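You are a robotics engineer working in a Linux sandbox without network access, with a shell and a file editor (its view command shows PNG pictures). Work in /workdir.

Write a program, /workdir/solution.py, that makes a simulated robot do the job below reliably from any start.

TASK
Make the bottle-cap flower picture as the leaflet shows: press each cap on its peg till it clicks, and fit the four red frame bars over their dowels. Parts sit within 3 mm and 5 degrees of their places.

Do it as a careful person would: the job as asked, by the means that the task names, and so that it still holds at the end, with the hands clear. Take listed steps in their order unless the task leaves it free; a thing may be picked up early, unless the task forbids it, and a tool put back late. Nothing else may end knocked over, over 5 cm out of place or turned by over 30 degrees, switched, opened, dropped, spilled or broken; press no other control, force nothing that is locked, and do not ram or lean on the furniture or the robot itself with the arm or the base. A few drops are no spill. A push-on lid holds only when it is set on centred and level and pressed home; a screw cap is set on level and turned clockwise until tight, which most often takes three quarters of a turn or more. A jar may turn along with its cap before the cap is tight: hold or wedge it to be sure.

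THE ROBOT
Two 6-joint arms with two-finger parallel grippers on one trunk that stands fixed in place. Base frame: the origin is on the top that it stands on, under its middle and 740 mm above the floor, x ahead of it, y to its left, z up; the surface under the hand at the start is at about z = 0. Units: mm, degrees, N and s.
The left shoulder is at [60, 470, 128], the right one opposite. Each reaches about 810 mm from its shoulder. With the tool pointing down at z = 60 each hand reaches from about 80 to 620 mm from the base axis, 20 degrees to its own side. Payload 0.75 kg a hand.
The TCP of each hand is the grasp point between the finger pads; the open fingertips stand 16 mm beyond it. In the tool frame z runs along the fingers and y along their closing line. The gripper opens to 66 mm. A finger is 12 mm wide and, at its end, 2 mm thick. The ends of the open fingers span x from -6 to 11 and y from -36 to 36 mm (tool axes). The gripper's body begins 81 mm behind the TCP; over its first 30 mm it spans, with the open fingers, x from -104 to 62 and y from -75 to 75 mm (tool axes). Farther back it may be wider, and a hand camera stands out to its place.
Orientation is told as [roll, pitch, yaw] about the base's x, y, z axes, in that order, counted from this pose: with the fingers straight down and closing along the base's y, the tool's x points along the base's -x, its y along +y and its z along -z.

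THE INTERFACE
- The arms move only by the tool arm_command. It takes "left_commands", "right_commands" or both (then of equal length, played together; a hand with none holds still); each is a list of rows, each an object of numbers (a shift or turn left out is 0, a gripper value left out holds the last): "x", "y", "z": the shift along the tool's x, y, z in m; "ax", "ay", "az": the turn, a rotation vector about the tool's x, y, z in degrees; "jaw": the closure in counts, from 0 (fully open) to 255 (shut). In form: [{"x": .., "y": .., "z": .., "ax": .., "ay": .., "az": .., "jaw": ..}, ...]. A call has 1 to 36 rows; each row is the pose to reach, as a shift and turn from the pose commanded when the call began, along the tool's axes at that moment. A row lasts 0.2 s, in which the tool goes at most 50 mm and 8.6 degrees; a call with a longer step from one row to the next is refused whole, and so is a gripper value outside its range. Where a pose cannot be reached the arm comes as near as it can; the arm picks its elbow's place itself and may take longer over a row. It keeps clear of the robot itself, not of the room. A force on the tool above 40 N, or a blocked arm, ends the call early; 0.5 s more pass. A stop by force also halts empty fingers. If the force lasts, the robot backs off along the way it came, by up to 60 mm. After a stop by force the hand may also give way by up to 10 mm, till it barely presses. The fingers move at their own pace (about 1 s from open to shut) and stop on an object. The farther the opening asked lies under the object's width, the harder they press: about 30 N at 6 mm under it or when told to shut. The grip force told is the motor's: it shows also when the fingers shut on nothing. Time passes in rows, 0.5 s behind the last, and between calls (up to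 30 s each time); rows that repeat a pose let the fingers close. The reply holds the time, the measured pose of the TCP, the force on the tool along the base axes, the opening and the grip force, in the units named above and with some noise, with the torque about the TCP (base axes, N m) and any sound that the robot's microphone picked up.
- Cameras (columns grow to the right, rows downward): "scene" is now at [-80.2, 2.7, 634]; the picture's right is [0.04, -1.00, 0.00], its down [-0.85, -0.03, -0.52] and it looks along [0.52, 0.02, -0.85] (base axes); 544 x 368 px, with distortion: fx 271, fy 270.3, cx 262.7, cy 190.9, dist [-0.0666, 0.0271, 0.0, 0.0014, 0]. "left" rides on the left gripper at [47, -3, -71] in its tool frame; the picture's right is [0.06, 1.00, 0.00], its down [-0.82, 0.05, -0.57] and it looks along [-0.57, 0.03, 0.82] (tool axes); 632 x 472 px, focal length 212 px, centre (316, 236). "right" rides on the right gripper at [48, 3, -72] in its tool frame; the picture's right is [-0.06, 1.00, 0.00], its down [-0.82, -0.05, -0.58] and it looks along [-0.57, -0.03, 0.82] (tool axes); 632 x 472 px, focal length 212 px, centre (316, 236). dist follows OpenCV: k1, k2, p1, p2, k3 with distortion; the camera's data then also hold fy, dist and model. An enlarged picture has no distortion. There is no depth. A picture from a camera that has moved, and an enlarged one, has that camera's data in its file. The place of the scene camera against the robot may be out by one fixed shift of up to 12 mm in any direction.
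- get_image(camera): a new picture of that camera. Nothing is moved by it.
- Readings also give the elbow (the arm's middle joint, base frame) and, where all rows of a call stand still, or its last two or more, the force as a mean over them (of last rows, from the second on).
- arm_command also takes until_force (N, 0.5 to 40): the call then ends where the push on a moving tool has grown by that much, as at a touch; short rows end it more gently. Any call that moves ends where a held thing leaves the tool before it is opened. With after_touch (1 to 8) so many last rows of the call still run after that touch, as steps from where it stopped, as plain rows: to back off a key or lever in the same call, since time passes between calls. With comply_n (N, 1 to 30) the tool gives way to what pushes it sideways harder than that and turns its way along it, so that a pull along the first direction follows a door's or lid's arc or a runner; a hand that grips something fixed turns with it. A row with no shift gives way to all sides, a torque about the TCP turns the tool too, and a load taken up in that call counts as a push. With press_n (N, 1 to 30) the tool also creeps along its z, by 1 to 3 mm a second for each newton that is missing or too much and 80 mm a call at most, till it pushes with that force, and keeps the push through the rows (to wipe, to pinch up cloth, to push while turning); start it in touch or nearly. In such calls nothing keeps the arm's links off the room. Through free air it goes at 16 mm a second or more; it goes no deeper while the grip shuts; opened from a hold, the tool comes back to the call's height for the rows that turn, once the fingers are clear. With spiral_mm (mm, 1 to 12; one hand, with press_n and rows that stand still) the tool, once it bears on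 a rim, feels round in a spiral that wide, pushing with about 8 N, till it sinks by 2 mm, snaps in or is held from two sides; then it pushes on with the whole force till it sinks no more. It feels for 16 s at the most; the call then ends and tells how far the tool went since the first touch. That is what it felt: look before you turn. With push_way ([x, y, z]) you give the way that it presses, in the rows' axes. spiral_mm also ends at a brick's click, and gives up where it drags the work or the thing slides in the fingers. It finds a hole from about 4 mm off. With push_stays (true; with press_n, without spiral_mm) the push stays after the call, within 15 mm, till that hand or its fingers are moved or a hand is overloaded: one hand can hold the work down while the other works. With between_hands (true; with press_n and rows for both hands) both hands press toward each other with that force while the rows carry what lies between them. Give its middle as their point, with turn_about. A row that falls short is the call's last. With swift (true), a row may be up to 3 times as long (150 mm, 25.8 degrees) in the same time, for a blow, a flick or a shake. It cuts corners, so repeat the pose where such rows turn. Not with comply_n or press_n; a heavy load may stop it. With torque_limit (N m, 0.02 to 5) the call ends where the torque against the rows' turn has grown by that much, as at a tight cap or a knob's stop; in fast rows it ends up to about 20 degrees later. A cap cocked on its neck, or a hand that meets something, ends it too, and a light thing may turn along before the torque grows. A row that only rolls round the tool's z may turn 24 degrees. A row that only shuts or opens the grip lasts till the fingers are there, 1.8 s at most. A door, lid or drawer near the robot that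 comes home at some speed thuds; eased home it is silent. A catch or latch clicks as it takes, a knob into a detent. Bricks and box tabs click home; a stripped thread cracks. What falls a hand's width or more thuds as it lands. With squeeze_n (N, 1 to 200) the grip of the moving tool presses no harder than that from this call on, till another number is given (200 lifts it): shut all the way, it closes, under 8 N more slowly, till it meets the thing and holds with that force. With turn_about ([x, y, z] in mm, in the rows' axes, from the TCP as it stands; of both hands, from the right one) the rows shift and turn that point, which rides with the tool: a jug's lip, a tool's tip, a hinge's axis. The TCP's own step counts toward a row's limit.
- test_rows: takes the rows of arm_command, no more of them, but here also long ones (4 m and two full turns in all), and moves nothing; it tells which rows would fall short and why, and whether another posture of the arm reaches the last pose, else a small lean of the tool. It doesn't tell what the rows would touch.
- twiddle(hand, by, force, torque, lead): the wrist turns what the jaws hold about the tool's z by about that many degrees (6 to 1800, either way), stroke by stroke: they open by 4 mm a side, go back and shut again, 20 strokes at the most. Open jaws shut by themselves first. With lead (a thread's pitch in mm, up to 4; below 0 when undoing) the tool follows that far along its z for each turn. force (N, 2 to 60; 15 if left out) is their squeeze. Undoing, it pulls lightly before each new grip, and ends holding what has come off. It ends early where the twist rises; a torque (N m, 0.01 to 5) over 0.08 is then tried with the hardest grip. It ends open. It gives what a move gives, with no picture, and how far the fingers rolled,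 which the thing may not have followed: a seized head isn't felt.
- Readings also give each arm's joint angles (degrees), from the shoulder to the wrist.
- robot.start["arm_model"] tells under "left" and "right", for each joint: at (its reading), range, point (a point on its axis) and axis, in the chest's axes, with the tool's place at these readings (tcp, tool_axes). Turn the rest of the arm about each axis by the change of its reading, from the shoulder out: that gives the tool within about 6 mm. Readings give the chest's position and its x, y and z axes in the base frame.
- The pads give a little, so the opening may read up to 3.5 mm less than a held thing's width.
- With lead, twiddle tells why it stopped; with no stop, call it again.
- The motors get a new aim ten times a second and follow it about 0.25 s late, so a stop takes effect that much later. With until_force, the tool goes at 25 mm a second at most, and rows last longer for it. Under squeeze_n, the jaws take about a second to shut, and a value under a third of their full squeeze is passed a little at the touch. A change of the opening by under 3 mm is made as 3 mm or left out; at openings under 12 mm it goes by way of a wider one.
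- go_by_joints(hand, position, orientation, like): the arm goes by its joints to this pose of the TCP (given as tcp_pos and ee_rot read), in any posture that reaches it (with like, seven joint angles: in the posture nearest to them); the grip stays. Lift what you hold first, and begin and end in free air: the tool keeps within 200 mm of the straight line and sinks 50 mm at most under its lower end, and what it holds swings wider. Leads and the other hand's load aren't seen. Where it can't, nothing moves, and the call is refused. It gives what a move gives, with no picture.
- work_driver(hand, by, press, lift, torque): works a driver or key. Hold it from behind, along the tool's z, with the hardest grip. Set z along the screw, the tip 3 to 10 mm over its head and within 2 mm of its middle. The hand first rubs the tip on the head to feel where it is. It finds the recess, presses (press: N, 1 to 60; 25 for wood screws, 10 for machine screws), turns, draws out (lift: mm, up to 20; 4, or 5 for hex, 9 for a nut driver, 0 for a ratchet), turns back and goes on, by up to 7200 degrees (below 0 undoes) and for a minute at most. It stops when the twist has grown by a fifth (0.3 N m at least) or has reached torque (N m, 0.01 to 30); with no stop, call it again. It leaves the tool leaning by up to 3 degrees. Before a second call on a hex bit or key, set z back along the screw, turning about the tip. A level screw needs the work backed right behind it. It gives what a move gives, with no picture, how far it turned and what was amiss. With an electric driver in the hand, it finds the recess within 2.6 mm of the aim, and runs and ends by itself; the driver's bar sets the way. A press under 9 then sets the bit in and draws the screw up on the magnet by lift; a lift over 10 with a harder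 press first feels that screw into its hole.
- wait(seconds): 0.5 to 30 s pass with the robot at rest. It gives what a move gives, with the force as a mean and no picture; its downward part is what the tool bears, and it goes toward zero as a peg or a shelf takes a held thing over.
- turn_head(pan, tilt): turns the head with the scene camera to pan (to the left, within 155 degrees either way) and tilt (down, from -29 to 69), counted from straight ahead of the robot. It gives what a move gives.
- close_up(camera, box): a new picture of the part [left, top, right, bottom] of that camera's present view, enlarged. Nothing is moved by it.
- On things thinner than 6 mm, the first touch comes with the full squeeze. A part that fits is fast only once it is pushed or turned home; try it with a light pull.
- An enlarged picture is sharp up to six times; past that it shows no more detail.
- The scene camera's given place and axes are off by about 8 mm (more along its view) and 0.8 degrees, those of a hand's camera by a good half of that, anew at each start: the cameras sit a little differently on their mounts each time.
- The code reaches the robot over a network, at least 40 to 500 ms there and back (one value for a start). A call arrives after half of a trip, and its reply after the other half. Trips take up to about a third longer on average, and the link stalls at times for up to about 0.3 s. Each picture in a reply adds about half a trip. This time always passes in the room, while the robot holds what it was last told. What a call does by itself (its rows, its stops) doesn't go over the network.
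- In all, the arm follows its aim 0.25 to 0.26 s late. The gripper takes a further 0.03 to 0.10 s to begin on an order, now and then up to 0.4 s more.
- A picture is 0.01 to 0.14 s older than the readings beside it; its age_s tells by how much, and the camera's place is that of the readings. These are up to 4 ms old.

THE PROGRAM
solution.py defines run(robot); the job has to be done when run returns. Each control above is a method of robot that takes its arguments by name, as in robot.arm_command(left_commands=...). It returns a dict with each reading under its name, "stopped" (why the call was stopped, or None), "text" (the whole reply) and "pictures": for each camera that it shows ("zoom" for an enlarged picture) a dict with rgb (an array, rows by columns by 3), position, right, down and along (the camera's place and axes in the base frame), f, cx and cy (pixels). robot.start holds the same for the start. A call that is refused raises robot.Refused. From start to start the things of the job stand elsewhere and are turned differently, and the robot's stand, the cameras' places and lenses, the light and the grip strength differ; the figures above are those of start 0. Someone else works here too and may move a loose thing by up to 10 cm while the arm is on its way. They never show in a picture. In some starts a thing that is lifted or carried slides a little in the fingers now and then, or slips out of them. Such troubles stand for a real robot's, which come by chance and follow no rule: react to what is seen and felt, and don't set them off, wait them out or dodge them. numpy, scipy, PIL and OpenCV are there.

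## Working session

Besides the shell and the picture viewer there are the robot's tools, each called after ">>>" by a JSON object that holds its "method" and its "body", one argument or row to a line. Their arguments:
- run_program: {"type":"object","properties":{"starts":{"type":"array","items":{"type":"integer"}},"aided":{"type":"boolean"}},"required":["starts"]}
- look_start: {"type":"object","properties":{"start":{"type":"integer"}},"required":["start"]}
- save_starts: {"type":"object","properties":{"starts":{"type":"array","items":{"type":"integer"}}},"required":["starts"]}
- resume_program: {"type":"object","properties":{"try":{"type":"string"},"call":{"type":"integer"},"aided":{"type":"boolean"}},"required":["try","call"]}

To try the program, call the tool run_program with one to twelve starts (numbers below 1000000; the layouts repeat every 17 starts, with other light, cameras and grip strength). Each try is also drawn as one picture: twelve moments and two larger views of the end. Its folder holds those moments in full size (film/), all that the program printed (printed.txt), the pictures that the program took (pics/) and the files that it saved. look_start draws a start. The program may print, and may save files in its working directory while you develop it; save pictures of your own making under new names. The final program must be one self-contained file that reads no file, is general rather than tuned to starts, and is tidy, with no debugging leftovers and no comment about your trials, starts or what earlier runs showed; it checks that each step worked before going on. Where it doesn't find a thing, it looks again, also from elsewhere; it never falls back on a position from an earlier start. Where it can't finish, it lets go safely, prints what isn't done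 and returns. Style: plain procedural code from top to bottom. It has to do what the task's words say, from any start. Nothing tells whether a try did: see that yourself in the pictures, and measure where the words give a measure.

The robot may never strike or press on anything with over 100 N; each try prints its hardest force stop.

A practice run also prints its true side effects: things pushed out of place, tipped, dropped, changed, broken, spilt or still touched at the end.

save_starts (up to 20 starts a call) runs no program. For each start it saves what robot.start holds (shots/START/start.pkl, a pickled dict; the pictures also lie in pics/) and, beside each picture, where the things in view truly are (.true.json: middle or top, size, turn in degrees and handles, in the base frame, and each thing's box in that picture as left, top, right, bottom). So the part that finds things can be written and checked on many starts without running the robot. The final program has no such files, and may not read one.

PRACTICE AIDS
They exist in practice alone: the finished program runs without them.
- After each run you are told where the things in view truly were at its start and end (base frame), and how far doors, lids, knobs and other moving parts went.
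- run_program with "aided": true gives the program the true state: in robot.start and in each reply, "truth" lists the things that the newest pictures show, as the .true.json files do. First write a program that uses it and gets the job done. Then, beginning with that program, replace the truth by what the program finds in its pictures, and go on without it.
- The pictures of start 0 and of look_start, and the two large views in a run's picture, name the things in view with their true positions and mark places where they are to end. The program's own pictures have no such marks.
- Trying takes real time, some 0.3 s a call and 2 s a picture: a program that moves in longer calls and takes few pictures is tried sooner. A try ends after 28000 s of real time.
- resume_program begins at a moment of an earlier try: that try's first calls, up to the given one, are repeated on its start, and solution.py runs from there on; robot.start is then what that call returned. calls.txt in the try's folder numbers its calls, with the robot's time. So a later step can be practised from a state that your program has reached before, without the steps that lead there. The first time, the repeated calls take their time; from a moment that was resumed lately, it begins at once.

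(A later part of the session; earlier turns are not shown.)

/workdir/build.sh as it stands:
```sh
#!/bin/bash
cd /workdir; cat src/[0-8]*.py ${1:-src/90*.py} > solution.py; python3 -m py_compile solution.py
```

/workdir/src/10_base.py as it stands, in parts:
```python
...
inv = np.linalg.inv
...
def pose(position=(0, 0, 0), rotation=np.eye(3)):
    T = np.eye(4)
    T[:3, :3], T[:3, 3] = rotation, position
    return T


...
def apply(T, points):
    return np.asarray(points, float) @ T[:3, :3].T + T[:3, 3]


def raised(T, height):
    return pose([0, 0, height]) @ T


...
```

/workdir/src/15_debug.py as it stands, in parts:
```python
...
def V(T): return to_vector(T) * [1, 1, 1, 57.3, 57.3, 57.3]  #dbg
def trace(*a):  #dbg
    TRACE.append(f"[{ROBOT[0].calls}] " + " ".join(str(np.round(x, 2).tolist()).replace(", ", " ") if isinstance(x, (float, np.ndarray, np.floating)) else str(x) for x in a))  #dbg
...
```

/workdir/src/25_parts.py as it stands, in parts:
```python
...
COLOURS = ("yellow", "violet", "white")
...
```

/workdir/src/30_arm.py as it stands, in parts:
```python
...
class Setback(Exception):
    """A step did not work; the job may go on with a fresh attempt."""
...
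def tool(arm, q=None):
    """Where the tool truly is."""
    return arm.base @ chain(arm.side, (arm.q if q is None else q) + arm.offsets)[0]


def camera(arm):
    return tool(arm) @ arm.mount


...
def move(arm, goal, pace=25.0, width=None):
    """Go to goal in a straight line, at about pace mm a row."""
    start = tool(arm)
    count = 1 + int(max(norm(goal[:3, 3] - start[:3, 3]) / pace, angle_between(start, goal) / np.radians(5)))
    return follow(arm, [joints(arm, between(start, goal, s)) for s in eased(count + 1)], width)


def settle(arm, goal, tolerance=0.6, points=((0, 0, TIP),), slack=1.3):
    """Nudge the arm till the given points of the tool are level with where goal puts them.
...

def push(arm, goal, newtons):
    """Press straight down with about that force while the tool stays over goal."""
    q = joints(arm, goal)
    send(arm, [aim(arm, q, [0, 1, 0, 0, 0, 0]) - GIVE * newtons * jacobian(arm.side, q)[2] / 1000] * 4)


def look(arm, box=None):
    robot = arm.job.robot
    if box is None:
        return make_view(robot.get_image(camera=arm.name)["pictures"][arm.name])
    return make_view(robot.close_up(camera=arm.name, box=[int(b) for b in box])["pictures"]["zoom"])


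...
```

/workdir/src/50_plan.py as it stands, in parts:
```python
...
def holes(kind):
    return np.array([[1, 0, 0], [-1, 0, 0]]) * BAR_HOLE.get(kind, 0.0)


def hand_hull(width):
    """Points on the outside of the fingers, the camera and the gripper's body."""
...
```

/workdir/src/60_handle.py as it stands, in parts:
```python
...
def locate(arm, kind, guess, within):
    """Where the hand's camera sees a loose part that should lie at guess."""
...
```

```bash
cd /workdir && cat src/50_plan.py src/60_handle.py
```

```text
# ---------------------------------------------------------------- keeping clear of things

LEAFLET_LEAN, LEAFLET_H = np.radians(25), 280.0
ROBOT_BODY = np.array([(0, 0, 50, 30), (0, 0, 32, 700)] + [(60, y, r, h) for y in (470, -470)
                                                           for r, h in ((105, 20), (60, 170))], float)
PAD_X = 3.0
COMFORTABLE_REACH = 565.0


def footprint(part):
    """A part as a rounded strip: its two ends, its radius and its top."""
    half, radius = (0, CAP_R) if part.kind in COLOURS else (BAR_LENGTH[part.kind] / 2 - 5, BAR_W / 2)
    ends = apply(part.pose, [[half, 0, BAR_H], [-half, 0, BAR_H]])
    return np.r_[ends[:, :2].ravel(), radius, ends[:, 2].max()]


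def posts(spots, radius, top):
    spots = np.reshape(spots, (-1, np.shape(spots)[-1]))[:, :2]
    return np.c_[spots, spots, np.zeros(len(spots)) + radius, np.zeros(len(spots)) + top]


def gaps(points, strips):
    """The level distance from each point to each strip."""
    run = strips[:, 2:4] - strips[:, :2]
    offset = points[:, None, :2] - strips[:, :2]
    share = np.clip((offset * run).sum(2) / ((run ** 2).sum(1) + 1e-9), 0, 1)
    return norm(offset - share[..., None] * run, axis=2) - strips[:, 4]


def obstacles(arm, without=None):
    """All that stands on the table as strips, leaving out one loose part or one place."""
    job = arm.job
    corners = apply(job.board, np.c_[[[1, 1], [1, -1], [-1, -1], [-1, 1]] * BOARD_HALF, np.zeros(4)])[:, :2]
    strips = [np.c_[corners, np.roll(corners, 1, 0), np.ones(4), np.full(4, BOARD_TOP)], posts(job.clutter, 4, 80),
              posts(apply(arm.base, ROBOT_BODY[:, :3] * [1, 1, 0]), ROBOT_BODY[:, 2], ROBOT_BODY[:, 3])]
    strips += [footprint(part) for part in job.parts if part is not without]
    for place in job.places:
        seat = job.board @ place.seat
        if place is without:
            continue
        if place.filled:
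            strips.append(footprint(SimpleNamespace(kind=place.kind, pose=seat)))
        elif place.kind in COLOURS:
            strips.append(posts(seat[:2, 3], PEG_R, BOARD_TOP + PEG_H))
        else:
            strips.append(posts(apply(seat, holes(place.kind)), 3, BOARD_TOP + DOWEL_H))
    return np.vstack(strips)


def holes(kind):
    return np.array([[1, 0, 0], [-1, 0, 0]]) * BAR_HOLE.get(kind, 0.0)


def hand_hull(width):
    """Points on the outside of the fingers, the camera and the gripper's body."""
    half = width / 2
    levels = [(TIP, -2, 8, half), (TIP, -2, 8, half + 2), (10, -4, 9, half + 4.7), (5, -6, 10, half + 7),
              (-4, -9, 12, half + 11), (-30, -20, 18, half + 24), (-60, -35, 30, half + 40), (-60, 25, 72, 25),
              (-81, -104, 62, 75), (-81, -104, 62, 25), (-150, -110, 70, 80)]
    return np.array([(x, side * y, z) for z, back, front, y in levels
                     for x in np.linspace(back, front, 3) for side in (1, -1)])


def room(job, points, strips):
    """How far points stay from the strips that reach up to them and from the leaflets."""
    strips = strips[gaps(points.mean(0)[None], strips)[0] < 40 + norm(points - points.mean(0), axis=1).max()]
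    level = np.where(points[:, 2:] < strips[:, 5] + 1.5, gaps(points, strips), 99).min(initial=99)
    ahead = (job.leaflets[0] - points[:, 0]) * np.cos(LEAFLET_LEAN) + points[:, 2] * np.sin(LEAFLET_LEAN)
    leaflets = np.max([ahead, job.leaflets[1] - points[:, 1], points[:, 2] - LEAFLET_H], axis=0).min()
    return min(level, leaflets - 4)


def bearing(arm, T):
    """The direction from the shoulder to the wrist, and how far that is."""
    wrist = T[:3, 3] - WRIST_TO_TCP * T[:3, 2] - apply(arm.base, SHOULDER * [1, arm.side, 1])
    return np.arctan2(wrist[1], wrist[0]), norm(wrist[:2])


def hand_yaw(T):
    return np.arctan2(-T[0, 1], T[1, 1])


def awkwardness(arm, T, width, strips):
    """A cost for working at the tool pose T; it is infinite where that cannot be done."""
    way, reach = bearing(arm, T)
    twist = abs(wrap(hand_yaw(T) - way))
    if reach > 588 or twist > 2.2 or not all(reachable(arm, raised(T, h), 0.04) for h in (0, 55)):
        return np.inf
    clear = room(arm.job, apply(T, hand_hull(width)), strips)
    if clear < 0.3:
        return np.inf
    return 12 / min(clear, 12) + 0.5 * twist ** 2 + 0.15 * max(reach - COMFORTABLE_REACH + 15, 0) + 0.05 * max(190 - reach, 0)


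# ---------------------------------------------------------------- choosing how to hold a part


def part_width(kind):
    return 2 * CAP_R if kind in COLOURS else BAR_W


def hold_pose(lean, shift=0.0):
    """The tool's pose in the frame of a part that it holds."""
    axes = hand_axes(0, lean)
    pad = np.array([shift, 0, 3.0 + 5 * abs(np.sin(lean))])
    return pose(pad - axes @ [PAD_X, 0, TIP], axes)


def best_turn(arm, kind, where, hold, width, strips):
    """The cheapest way to turn a part's frame at where, given its symmetry: cost and pose."""
    turns = np.radians(np.arange(0, 360, 12 if kind in COLOURS else 180))
    options = [where @ pose(rotation=rot_z(turn)) for turn in turns]
    return min(((awkwardness(arm, P @ hold, width, strips), P) for P in options), key=lambda o: o[0])


def holds(kind):
    """The ways to hold a part, each with a cost."""
    shifts = [0] if kind in COLOURS else [0, -20, -40]
    return [(abs(lean) / 8 + abs(shift) / 15, hold_pose(np.radians(lean), shift))
            for lean in (0, 10, 20, 30, 40, -12, -24) for shift in shifts]


def plan_transfer(arm, part, goal, place=None):
    """The best way for this arm to take a loose part and to put it at goal."""
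    best = SimpleNamespace(cost=np.inf)
    width, around_part, around_goal = part_width(part.kind), obstacles(arm, part), obstacles(arm, place or part)
    if max(bearing(arm, P)[1] for P in (part.pose, goal)) > 750:
        return best
    for cost, hold in sorted(holds(part.kind), key=lambda h: h[0]):
        if cost + 2 > best.cost:
            break
        put, end = best_turn(arm, part.kind, goal, hold, width + 8, around_goal)
        if put < np.inf:
            take, start = best_turn(arm, part.kind, part.pose, hold, width + 12, around_part)
            if cost + take + put < best.cost:
                best = SimpleNamespace(cost=cost + take + put, arm=arm, part=part, hold=hold, start=start, end=end)
    return best


# ---------------------------------------------------------------- travelling


def swing(arm, A, B, share):
    """A pose between two others on a path that goes round the shoulder."""
    shoulder = pose(apply(arm.base, SHOULDER * [1, arm.side, 0]))
    ways = np.array([bearing(arm, T)[0] for T in (A, B)])
    twists = wrap(np.array([hand_yaw(A), hand_yaw(B)]) - ways)
    ends = [pose(rotation=rot_z(-way)) @ inv(shoulder) @ T for way, T in zip(ways, (A, B))]
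    T = between(*(pose(E[:3, 3], rot_z(-twist) @ E[:3, :3]) for E, twist in zip(ends, twists)), share)
    mix = [1 - share, share]
    return shoulder @ pose(rotation=rot_z(ways @ mix)) @ pose(T[:3, 3], rot_z(twists @ mix) @ T[:3, :3])


def travel(arm, goal, load=np.zeros((0, 3)), width=None, pace=28.0):
    """Go to goal through free air, by a detour if the hand or its load would come near something."""
    start, strips = tool(arm), obstacles(arm)
    hull = np.vstack([hand_hull(max(arm.width, width or 0)), load])
    turn = abs(joints(arm, goal) - arm.q).max()
    count = 2 + int(max(norm(goal[:3, 3] - start[:3, 3]) / pace, turn / np.radians(5)))
    best = None
    for detour in ([0, 0, 0], [-35, 0, 0], [35, 0, 0], [0, 0, 40], [-70, 0, 30], [70, 0, 30], [0, 0, 100], [-70, 0, 100]):
        path = [pose(np.sin(np.pi * s) ** 0.7 * np.array(detour)) @ swing(arm, start, goal, s)
                for s in eased(count + int(norm(detour) / 15))[:-1]] + [goal]
        clear = [room(arm.job, apply(T, hull), strips) if reachable(arm, T) else -99 for T in path]
        if best is None or min(clear) > best[0] + 1:
            best = min(clear), path
        if min(clear) >= min(10, clear[0] - 1, clear[-1] - 1):
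            break
    follow(arm, [joints(arm, T) for T in best[1]], width)


def park(arm):
    if not arm.parked:
        travel(arm, park_pose(arm), pace=35)
        arm.parked = True


# ---------------------------------------------------------------- taking, fitting and putting down

CARRY_HEIGHT = 42.0
NUDGES = (0, 0, 1.2, -1.2, 2.4, -2.4)


def locate(arm, kind, guess, within):
    """Where the hand's camera sees a loose part that should lie at guess."""
    view, eye = look(arm), camera(arm)
    spread = [within, within, 0.1, 1e-4, 1e-4, 1e-4] if kind in COLOURS else [within, within, 1, 1e-4, 0.002, within / 200]
    reaches = [r for r in (16, 8, 4, 2, 2 if kind in COLOURS else 1) if r <= within]
    fit = fit_part(view, kind, inv(eye) @ guess, spread, reaches)
    trace("locate", kind, fit.shares, V(inv(guess) @ eye @ fit.X))  #dbg
    LOG.append(("locate", ROBOT[0].calls, kind, eye, guess, eye @ fit.X, arm.side, arm.q))  #dbg
    if fit.shares[0] < 0.6 or (kind in BAR_LENGTH and fit.shares[1:].max() < 0.5):
        raise Setback(f"the {kind} part is not where it lay")
    return eye @ fit.X


def take(plan):
    """Pick a part up and lift it."""
    arm, kind, hold = plan.arm, plan.part.kind, plan.hold
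    width, at = part_width(kind), plan.start
    for other in arm.job.arms:
        if other is not arm:
            park(other)
    back = min(0, 40 - BAR_HOLE.get(kind, 0) - hold[0, 3])
    travel(arm, raised(at, 50) @ pose([back, 0, 0]) @ hold, width=width + 12)
    at = locate(arm, kind, at, 16)
    if back:
        move(arm, raised(at, 35) @ hold, 12)
    move(arm, raised(at, 16) @ hold, 12)
    settle(arm, raised(at, 16) @ hold, 1.0, slack=2)
    again = locate(arm, kind, at, 4)
    at = again if kind in COLOURS else again @ pose([(inv(again) @ at)[0, 3], 0, 0])
    move(arm, at @ hold, 4)
    miss = settle(arm, at @ hold, 0.6, apply(inv(hold), holes(kind)), slack=1.0)
    held = inv(tool(arm)) @ at
    trace("take", kind, arm.name, "miss", miss, V(hold @ held))  #dbg
    if abs((hold @ held)[2, 3]) > 3:
        raise Setback(f"the fingers could not get down round the {kind} part")
    grip(arm, 0)
    trace("width", arm.width)  #dbg
    if abs(arm.width - width + 1.2) > 2.6:
        raise Setback(f"the fingers did not close on the {kind} part")
    held = inv(tool(arm)) @ at
    held[1, 3] = 0
    arm.load = SimpleNamespace(kind=kind, held=held, source=at)
    arm.job.parts = [p for p in arm.job.parts if p is not plan.part]
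    move(arm, raised(at, CARRY_HEIGHT) @ inv(held), 10)


def carry(arm, end):
    """Bring the load over end."""
    load = arm.load
    travel(arm, raised(end, CARRY_HEIGHT - end[2, 3]) @ inv(load.held), apply(load.held, outline_points(load.kind)), pace=22)


def look_at_load(arm, view):
    """Note how the load now sits in the fingers."""
    load = arm.load
    spread = [2, 1, 0.1, 0.002, 0.002, 1e-4] if load.kind in COLOURS else [0.5, 1, 0.5, 0.005, 0.05, 0.03]
    fit = fit_part(view, load.kind, inv(arm.mount) @ load.held, spread, (4, 2, 2 if load.kind in COLOURS else 1))
    trace("load", fit.shares, V(inv(load.held) @ arm.mount @ fit.X))  #dbg
    LOG.append(("load", ROBOT[0].calls, load.kind, arm.mount, load.held, tool(arm), arm.job.board, list(arm.job.capped), arm.side, arm.q))  #dbg
    slid = norm(apply(arm.mount @ fit.X, holes(load.kind)) - apply(load.held, holes(load.kind)), axis=1).max()
    if fit.share > 0.5 and (load.kind in BAR_LENGTH or slid > 1.3):
        load.held = arm.mount @ fit.X


def look_at_board(arm, view):
    """The board's pose as this view shows it."""
    job, eye = arm.job, camera(arm)
    fit = track_board(view, inv(eye) @ job.board, (4, 2, 1, 0.7), job.capped, [4, 4, 1, 0.003, 0.003, 0.01])
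    trace("board", fit.share, fit.hits, V(inv(job.board) @ eye @ fit.X))  #dbg
    if fit.share < 0.2 or fit.hits < 60:
        raise Setback("the board is not where it was")
    job.board = levelled(eye @ fit.X)
    return eye @ fit.X


def height_over(arm, end):
    """How high the load's underside is over end."""
    return (inv(end) @ tool(arm) @ arm.load.held)[2, 3]


def lower(arm, end, top):
    """Let the load down on end in small steps; tell whether it got past the height top."""
    held = arm.load.held
    for height in np.r_[top - 1, top - 3, np.arange(top - 6, 0, -4), 0]:
        follow(arm, [joints(arm, raised(end, height) @ inv(held))] * 2)
        trace("  lower", height, apply(inv(end) @ tool(arm) @ held, holes(arm.load.kind)[0]), arm.force)  #dbg
        if height_over(arm, end) > height + 2.5:
            push(arm, raised(end, height) @ inv(held), 4)
            trace("  push", apply(inv(end) @ tool(arm) @ held, holes(arm.load.kind)[0]), arm.force)  #dbg
            if height_over(arm, end) > max(height + 2.5, top - 4):
                return False
    return True


def let_go(arm):
    """Open the fingers a little and draw them off upward."""
    grip(arm, part_width(arm.load.kind) + 8)
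    arm.load, start = None, tool(arm)
    move(arm, raised(start, 14), 4)
    move(arm, raised(start, CARRY_HEIGHT + 8 - start[2, 3] + TIP), 12)


def put_down(arm, end):
    """Set the load down on the table at end."""
    load = arm.load
    carry(arm, end)
    move(arm, raised(end, 6) @ inv(load.held), 8)
    move(arm, end @ inv(load.held), 3)
    push(arm, end @ inv(load.held), 2)
    at = tool(arm) @ load.held
    trace("put down", V(inv(end) @ at))  #dbg
    arm.job.parts.append(SimpleNamespace(kind=load.kind, pose=levelled(at)))
    let_go(arm)


def press_home(arm, end):
    """Press harder and harder; tell whether the cap clicked."""
    for newtons in (8, 12, 15, 19, 23, 27):
        push(arm, raised(end, height_over(arm, end) - 0.5) @ inv(arm.load.held), newtons)
        trace("  press", newtons, apply(inv(end) @ tool(arm) @ arm.load.held, [0, 0, 0]), arm.force, arm.heard)  #dbg
        if "snap" in arm.heard or "click" in arm.heard:
            return True
    return False


def fit_load(arm, place, end):
    """Put the load on its peg or dowels and let go."""
    job, load = arm.job, arm.load
    seat, top = inv(job.board) @ end, PEG_H if place.kind in COLOURS else DOWEL_H
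    carry(arm, end)
    for nudge in NUDGES:
        move(arm, raised(end, top + 5) @ inv(load.held), 5)
        settle(arm, raised(end, top + 5) @ inv(load.held), 1.5, slack=2.5)
        view = look(arm)
        look_at_load(arm, view)
        end = look_at_board(arm, view) @ seat @ pose([nudge, 0, 0])
        miss = settle(arm, raised(end, top + 2) @ inv(load.held), 0.35, apply(load.held, holes(load.kind)))
        trace("settled", miss, height_over(arm, end))  #dbg
        arm.heard = ""
        if not lower(arm, end, top):
            continue
        if place.kind in COLOURS:
            home = press_home(arm, end)
        else:
            push(arm, end @ inv(load.held), 10)
            trace("  bar", height_over(arm, end), arm.force, arm.heard)  #dbg
            home = height_over(arm, end) < 3
        if home:
            mark(job, place, True)
            return let_go(arm)
    raise Setback(f"the {place.kind} part would not go on")


def mark(job, place, filled):
    place.filled = filled
    job.capped = [p.peg for p in job.places if p.filled and p.kind in COLOURS]
```

```bash
cd /workdir && cat src/90_job.py; ls src dev
```

```text
# ---------------------------------------------------------------- the job


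def leaflet_places():
    """The places on the board, in the leaflet's order."""
    caps = [("yellow", (0, 6)), ("violet", range(1, 6)), ("white", range(7, 12)), ("white", (12,)), ("violet", (13,))]
    places = [(kind, peg, pose([*PEGS[peg], BOARD_TOP])) for kind, pegs in caps for peg in pegs]
    places += [("long", None, pose([x, 0, BOARD_TOP], rot_z(np.pi / 2))) for x in (106, -106)]
    places += [("short", None, pose([0, y, BOARD_TOP])) for y in (151, -151)]
    return [SimpleNamespace(kind=kind, peg=peg, seat=seat, filled=False) for kind, peg, seat in places]


def free_spots(arm, kind, without=None):
    """Poses on the table with room round them for such a part."""
    job, strips = arm.job, obstacles(arm, without)
    x, y = np.mgrid[90:job.leaflets[0] - 40:15, -480:481:15].reshape(2, -1)
    spots = np.c_[x, y][on_table(job, x, y)]
    for offset in outline_points(kind):
        spots = spots[(gaps(spots + offset[:2], strips).min(1) > 16) & (spots[:, 0] + offset[0] < job.leaflets[0] - 20)]
    return [pose([*spot, 0]) for spot in spots]


def plan_relay(job, place, parts):
    """The first leg of a way by which a part, set down in between, can get to its place."""
    best, seat = SimpleNamespace(cost=np.inf), job.board @ place.seat
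    spots = free_spots(job.arms[0], place.kind)
    spots.sort(key=lambda P: max(bearing(arm, P)[1] for arm in job.arms) + 3 * max(150 - norm(P[:2, 3]), 0))
    for spot in spots[:60:6]:
        stand_in = SimpleNamespace(kind=place.kind, pose=spot)
        onward = min(plan_transfer(arm, stand_in, seat, place).cost for arm in job.arms)
        if onward + 2 < best.cost:
            plan = cheapest(job, parts, spot)
            plan.cost += onward
            best = plan if plan.cost < best.cost else best
        if best.cost < 9:
            break
    return best


def cheapest(job, parts, goal, place=None):
    return min((plan_transfer(arm, part, goal, place) for part in parts for arm in job.arms), key=lambda p: p.cost)


def fill(job, place):
    """Bring a part to its place, by way of the table if no hand can do it in one go."""
    for leg in range(3):
        parts = [part for part in job.parts if part.kind == place.kind]
        if not parts:
            raise Setback(f"no loose {place.kind} part is in sight")
        plan = cheapest(job, parts, job.board @ place.seat, place)
        relay = plan_relay(job, place, parts) if plan.cost > 10 and leg == 0 or plan.cost == np.inf else plan
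        trace("PLAN", place.kind, place.peg, plan.cost, relay.cost)  #dbg
        if min(plan.cost, relay.cost) == np.inf:
            break
        if plan.cost <= relay.cost + 3:
            trace(" direct", plan.arm.name, V(plan.start), V(plan.hold), V(plan.end))  #dbg
            take(plan)
            return fit_load(plan.arm, place, plan.end)
        trace(" relay", relay.arm.name, V(relay.start), V(relay.hold), V(relay.end))  #dbg
        take(relay)
        put_down(relay.arm, relay.end)
    raise Setback(f"no {place.kind} part is within reach")


def recover(job):
    """Get the hands free and clear, and look the table over afresh."""
    for arm in job.arms:
        if arm.parked:
            continue
        move(arm, raised(tool(arm), max(CARRY_HEIGHT + TIP + 10 - tool(arm)[2, 3], 5)), 8)
        jump(arm, tool(arm))
        if arm.load is not None and arm.width > 10:
            put_down(arm, arm.load.source)
        arm.load = None
        grip(arm, 40)
    survey(job)


def run(robot):
    robot = Counted(robot)  #dbg
    try:  #dbg
        work(robot)  #dbg
    finally:  #dbg
        print('cpu', round(time.process_time()))  #dbg
        dump()  #dbg
def work(robot):  #dbg
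    job = SimpleNamespace(robot=robot, capped=[], leaflets=None, places=leaflet_places())
    job.arms = [make_arm(job, "left", 1), make_arm(job, "right", -1)]
    for arm in job.arms:
        jump(arm, park_pose(arm))
        arm.parked = True
    if not find_board(job):
        print("Not done: the board was not found.")
        return
    survey(job)
    for arm in job.arms:
        get_to_know(arm)
        park(arm)
    for place in job.places:
        for attempt in range(4):
            try:
                fill(job, place)
                break
            except Setback as trouble:
                trace("SETBACK", trouble)  #dbg
                print(ROBOT[0].calls, trouble)  #dbg
                recover(job)
    survey(job)
    print("unfilled", [(p.kind, p.peg) for p in job.places if not p.filled])
dev:
V.pkl
V2.pkl
b1.py
b2.py
b3.py
b4.py
c1.py
c2.py
c3.py
c4.py
c5.py
c6.py
common.py
e1.py
e2.py
e3.py
e4.py
e5.py
e6.py
f1.py
fake.py
k1.py
k10.py
k11.py
k12.py
k13.py
k14.py
k2.py
k3.py
k4.py
k5.py
k6.py
k7.py
k8.py
k9.py
kin.py
lib.py
p1.py
pics.py
retries.py
s1.py
s2.py
s3.py
trk.py

src:
10_base.py
15_debug.py
20_vision.py
25_parts.py
30_arm.py
40_survey.py
50_plan.py
60_handle.py
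90_job.py
```

```bash
cd /workdir && ./build.sh && grep -n "" runs/013_start3/trace.txt | awk -F'[][]' '$2>=455 && $2<=520' | cut -c1-170; cat dev/retries.py; cat dev/lib.py
```

```text
201:[457] take white left miss 0.49 [-0.24 0.43 0.62 0.18 -0.64 -0.11]
202:[459] width 26.2
203:[464] load [0.54] [0.11 0.01 0.01 -0.0 0.0 -0.0]
204:[464] board 0.57 260 [-0.36 -0.28 0.67 0.03 -0.01 -0.0]
205:[472] settled 0.71 10.59
206:[473]   lower 8.0 [-1.1 -0.2 6.55] [-2.3 3.2 1.6]
207:[474]   lower 6.0 [-0.53 -0.16 5.37] [3.5 -3.3 -2.0]
208:[475]   lower 3.0 [0.22 -0.53 1.57] [-2.0 3.2 1.5]
209:[476]   lower 0.0 [0.79 0.42 0.3] [0.0 -1.0 1.7]
210:[477]   press 8 [0.05 0.23 -0.92] [-4.3 4.4 7.4] 
211:[478]   press 12 [0.4 0.07 -2.0] [-4.1 3.4 11.3] 
212:[479]   press 15 [0.3 0.09 -2.01] [-3.2 4.4 14.9] 
213:[480]   press 19 [0.3 0.09 -2.01] [1.8 -3.5 19.6] 
214:[481]   press 23 [0.19 0.21 -2.01] [1.5 -3.4 23.5] 
215:[482]   press 27 [0.09 0.21 -2.11] [3.4 -3.5 27.9] 
216:[486] load [0.58] [0.19 -0.01 0.02 0.0 0.0 -0.0]
217:[486] board 0.58 263 [0.11 -0.08 0.55 -0.04 -0.01 -0.01]
218:[494] settled 1.17 12.34
219:[495]   lower 8.0 [-0.42 0.63 8.28] [-0.4 -1.3 3.4]
220:[496]   lower 6.0 [0.22 0.62 5.6] [0.7 -1.2 1.7]
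221:[497]   lower 3.0 [0.52 0.48 2.49] [1.5 -1.5 2.8]
222:[498]   lower 0.0 [0.33 0.36 -0.91] [-1.3 0.2 2.6]
223:[499]   press 8 [0.36 0.14 -2.0] [-2.5 2.7 9.3] 
224:[500]   press 12 [0.36 0.14 -2.0] [-2.9 3.6 13.0] 
225:[501]   press 15 [0.35 0.24 -2.0] [-3.1 2.7 15.1] 
226:[502]   press 19 [0.25 0.23 -2.0] [0.2 0.0 19.6] 
227:[503]   press 23 [0.15 0.22 -2.01] [-1.3 1.6 23.1] 
228:[504]   press 27 [0.14 0.32 -2.0] [0.7 -1.1 27.3] 
229:[506] load [0.57] [0.21 0.02 0.02 0.0 0.0 -0.0]
230:[506] board 0.58 260 [-0.29 -0.06 0.58 -0.02 0.05 0.04]
231:[514] settled 0.81 10.91
232:[515]   lower 8.0 [0.42 0.71 8.34] [1.2 -1.8 2.6]
233:[516]   lower 6.0 [-0.48 -0.18 5.31] [-5.7 6.2 0.3]
234:[517]   lower 3.0 [-0.29 0.29 3.22] [1.2 -0.7 2.2]
235:[518]   lower 0.0 [-0.41 0.2 0.61] [0.8 0.9 3.2]
236:[519]   press 8 [-0.22 0.34 -0.98] [0.1 1.6 8.2] 
237:[520]   press 12 [-0.94 0.24 -1.89] [1.0 -1.2 15.3] heard: snap
import sys,re
for r in sys.argv[1:]:
    T=open(f'/workdir/runs/{r}/trace.txt').read()
    for b in re.split(r'(?=\[\d+\] PLAN)',T):
        if b.count('settled')>1 or 'stopped' in b:
            print('==',r); print('\n'.join(l[:105] for l in b.split('\n') if re.search('PLAN|load|board|push|SETB|settled|width|bar',l)).replace('-0.0 ','0 ').replace('0.0 ','0 '))
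import glob,pickle,json,sys
exec(''.join(open(f).read() for f in sorted(glob.glob('/workdir/src/[0-8]*.py'))))
def loadpic(f):
    p=json.load(open(f[:-4]+'.json')); p={k:(np.array(v) if isinstance(v,list) else v) for k,v in p.items()}
    p['rgb']=cv2.imread(f)[:,:,::-1].copy(); return p
def save(f,im):
    im=np.clip(im,0,255).astype(np.uint8); cv2.imwrite(f,im[:,:,::-1] if im.ndim==3 else im)
np.set_printoptions(suppress=True,linewidth=200,precision=3)
def picmap(run):
    calls=[int(l.split()[0]) for l in open(run+'/calls.txt') if l.split() and l.split()[0].isdigit() and ('get_image' in l or 'close_up' in l)]
    files=sorted((f for f in glob.glob(run+'/pics/*.png') if not f.split('/')[-1].startswith('000')),key=lambda f:int(f.split('/')[-1].split('_')[0]))
    return dict(zip(calls,files))
def crop(view,X,fit=None,half=45,scale=3,gain=1.0):
    c=pixels(view,X[:3,3]); x0,y0=int(c[0]-half),int(c[1]-half)
    M=np.float32([[scale,0,-x0*scale],[0,scale,-y0*scale]])
    im=np.ascontiguousarray(np.clip(cv2.warpAffine(view.image,M,(2*half*scale,2*half*scale))*gain,0,255).astype(np.uint8))
    if fit is not None:
        for e in fit.found:
            for u in e.uv: cv2.circle(im,(int(round((u[0]-x0)*scale)),int(round((u[1]-y0)*scale))),1,(0,255,0),-1)
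    return im
def sheet(f,ims,n):
    ims=ims+[0*ims[0]]*(-len(ims)%n); save(f,np.vstack([np.hstack(ims[i:i+n]) for i in range(0,len(ims),n)]))
```

```bash
cd /workdir && for r in 013_start3 013_start7 013_start1; do echo == $r; grep -E "direct|snap|lower 0.0" runs/$r/trace.txt | cut -c1-150 | sed 's/  */ /g' | awk '/direct/{printf "\n%s %s hold=%s %s ", $1,$3,$12,$14; next} /lower/{printf " L%s", $6; next} {printf " P%s %s %s %s", $3,$4,$5,$6}'; echo; done; sed -n 1,3p runs/013_start3/calls.txt; grep -E "^ *(47[6-9]|52[0-1]) " runs/013_start3/calls.txt | cut -c1-400
```

```text
== 013_start3

[46] left hold=19.0 180.01 
[56] left hold=20.15 170.01  L1.11] P12 [0.49 0.55 -0.5]
[97] right hold=20.15 170.01  L1.98] P12 [-0.45 0.11 0.87]
[136] left hold=19.0 180.01  L0.96] P12 [0.45 0.55 -1.35]
[164] left hold=19.0 180.01 
[176] left hold=19.0 180.01  L-0.43] P12 [0.4 -0.03 -1.62]
[199] right hold=20.77 160.01  L1.43] P12 [-0.22 -0.01 0.07]
[250] left hold=19.0 180.01  L2.63] P8 [-0.55 -0.06 2.03]
[300] left hold=19.0 180.01  L3.4] P8 [-0.76 0.38 2.5]
[337] right hold=20.15 170.01  L1.52] P12 [0.01 0.11 0.99]
[364] right hold=19.0 180.01  L1.54] P12 [-0.32 -0.09 0.52]
[390] left hold=20.15 170.01  L1.82] P12 [1.34 0.66 -2.66]
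[415] left hold=19.0 180.01  L1.2] P8 [0.15 0.22 0.2]
[448] left hold=20.15 170.01  L0.3] L-0.91] L0.61] P12 [-0.94 0.24 -1.89]
[524] left hold=19.0 180.01  L-0.62] P12 [0.25 0.34 -2.12]
[560] right hold=19.07 -168.01  L1.71] P12 [0.24 -0.08 0.6]
[594] left hold=20.77 160.01  L0.62]
[688] left hold=19.0 180.01  L0.3]
[724] right hold=19.0 180.01  L-0.4]
== 013_start7

[46] left hold=19.0 180.01  L1.66] P8 [-0.04 -0.39 0.57]
[76] right hold=19.0 180.01  L1.8] P12 [-0.21 0.14 0.39]
[112] left hold=19.0 180.01  L2.17] P12 [-0.8 -0.37 0.88]
[143] left hold=19.0 180.01  L1.82] P12 [0.01 -0.24 0.9]
[175] right hold=19.0 180.01  L3.66] P12 [-1.03 0.2 2.86]
[203] right hold=20.15 170.01  L2.91] P12 [-0.19 -0.17 1.92]
[235] right hold=20.77 160.01  L1.98] P12 [-1.01 0.7 0.47]
[267] right hold=19.0 180.01  L3.58] P8 [-0.87 0.54 2.49]
[299] right hold=19.0 180.01  L3.7] P8 [-0.91 0.03 3.59]
[333] left hold=20.77 160.01  L1.28] P12 [-0.7 -0.25 0.26]
[367] left hold=19.0 180.01  L2.26] P12 [-0.69 -0.06 0.56]
[395] left hold=19.07 -168.01  L2.0] P12 [-0.36 0.23 1.0]
[421] left hold=19.0 180.01  L2.75] P12 [-0.03 0.03 0.65]
[459] right hold=19.07 -168.01  L4.73] P8 [-0.02 0.47 4.65]
[485] right hold=19.0 180.01  L0.8]
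[519] left hold=19.0 180.01  L0.4]
[555] left hold=19.0 180.01  L-0.21]
[593] right hold=19.0 180.01  L-0.96]
== 013_start1

[46] left hold=19.0 180.01  L1.06] P12 [-0.63 0.47 0.03]
[78] right hold=19.0 180.01 
[89] right hold=19.0 180.01  L0.79] P12 [0.34 -0.1 -0.87]
[126] left hold=19.0 180.01  L1.32] P12 [0.12 0.26 0.33]
[151] left hold=20.15 170.01  L-0.14] P12 [-1.04 -0.42 -1.13]
[181] right hold=20.15 170.01  L4.69] P12 [-0.9 0.66 3.67]
[211] right hold=20.86 150.01 
[224] right hold=20.77 160.01  L4.3] P12 [-2.1 0.61 2.51]
[249] right hold=20.86 150.01  L2.5] P8 [-1.58 0.53 1.32]
[286] right hold=19.0 180.01  L2.87] P8 [-1.14 0.2 2.81]
[321] right hold=19.0 180.01  L4.1] P8 [-1.18 0.11 3.07]
[360] left hold=20.86 150.01  L1.16] P12 [1.25 0.49 -1.12]
[387] left hold=20.15 170.01  L0.91] P12 [-0.84 0.17 0.35]
[412] left hold=20.77 160.01  L0.91] P12 [0.13 -0.12 -0.18]
[444] left hold=19.0 180.01  L-0.5] P12 [0.46 0.2 -1.7]
[473] right hold=19.0 180.01  L1.17] P12 [0.07 0.5 -0.05]
[511] right hold=20.77 160.01  L2.17]
[548] left hold=19.0 180.01  L0.02]
[580] left hold=19.0 180.01  L-0.34]
[632] right hold=19.0 180.01  L-0.3]
1 2.0 s go_by_joints
2 4.4 s go_by_joints
3 5.8 s turn_head
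476 854.8 s arm_command
477 856.4 s arm_command
478 858.0 s arm_command
479 859.6 s arm_command
520 922.9 s arm_command
521 923.9 s arm_command
```

```bash
cd /workdir && python3 - <<'E'
import re
p='src/60_handle.py'; s=open(p).read()
s=s.replace('''def locate(arm, kind, guess, within):
    """Where the hand's camera sees a loose part that should lie at guess."""
    view, eye = look(arm), camera(arm)
''','''def locate(arm, view, eye, kind, guess, within):
    """Where a view from eye shows a loose part that should lie at guess."""
''')
s=s.replace('''    at = locate(arm, kind, at, 16)
''','''    at = locate(arm, look(arm), camera(arm), kind, at, 16)
''')
s=s.replace('''    again = locate(arm, kind, at, 4)
    at = again if kind in COLOURS else again @ pose([(inv(again) @ at)[0, 3], 0, 0])
    move(arm, at @ hold, 4)
    miss = settle(arm, at @ hold, 0.6, apply(inv(hold), holes(kind)), slack=1.0)
    held = inv(tool(arm)) @ at
    trace("take", kind, arm.name, "miss", miss, V(hold @ held))  #dbg
    if abs((hold @ held)[2, 3]) > 3:
        raise Setback(f"the fingers could not get down round the {kind} part")
''','''    view, eye = look(arm), camera(arm)
    at = locate(arm, view, eye, kind, at, 4)
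    touched = sink(arm, at @ hold, (4, 7.5, 11, 14.5))
    table = apply(tool(arm), hand_hull(arm.width))[:, 2].min()
    trace("table", touched, table, at[2, 3], arm.force)  #dbg
    if not touched or table > 7:
        raise Setback(f"the fingers could not get down round the {kind} part")
    at = pose((at[:3, 3] - eye[:3, 3]) * (table - at[2, 3]) / (at[2, 3] - eye[2, 3])) @ at
    again = locate(arm, view, eye, kind, at, 4)
    at = again if kind in COLOURS else again @ pose([(inv(again) @ at)[0, 3], 0, 0])
    move(arm, at @ hold, 4)
    miss = settle(arm, at @ hold, 0.7, apply(inv(hold), holes(kind)), slack=1.0)
    trace("take", kind, arm.name, "miss", miss, V(hold @ inv(tool(arm)) @ at))  #dbg
''')
s=s.replace('''    move(arm, end @ inv(load.held), 3)
    push(arm, end @ inv(load.held), 2)
''','''    sink(arm, end @ inv(load.held), (1, 4, 7, 10))
''')
open(p,'w').write(s)
p='src/30_arm.py'; s=open(p).read()
s=s.replace('''def push(arm, goal, newtons):''','''def sink(arm, start, depths):
    """Go down to ever greater depths under start; tell whether the hand came to bear on something."""
    for depth in depths:
        move(arm, raised(start, -depth), 4)
        if tool(arm)[2, 3] > start[2, 3] - depth + 2.8:
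            return True
    return False


def push(arm, goal, newtons):''')
open(p,'w').write(s)
E
./build.sh
```

```text
(no output)
```

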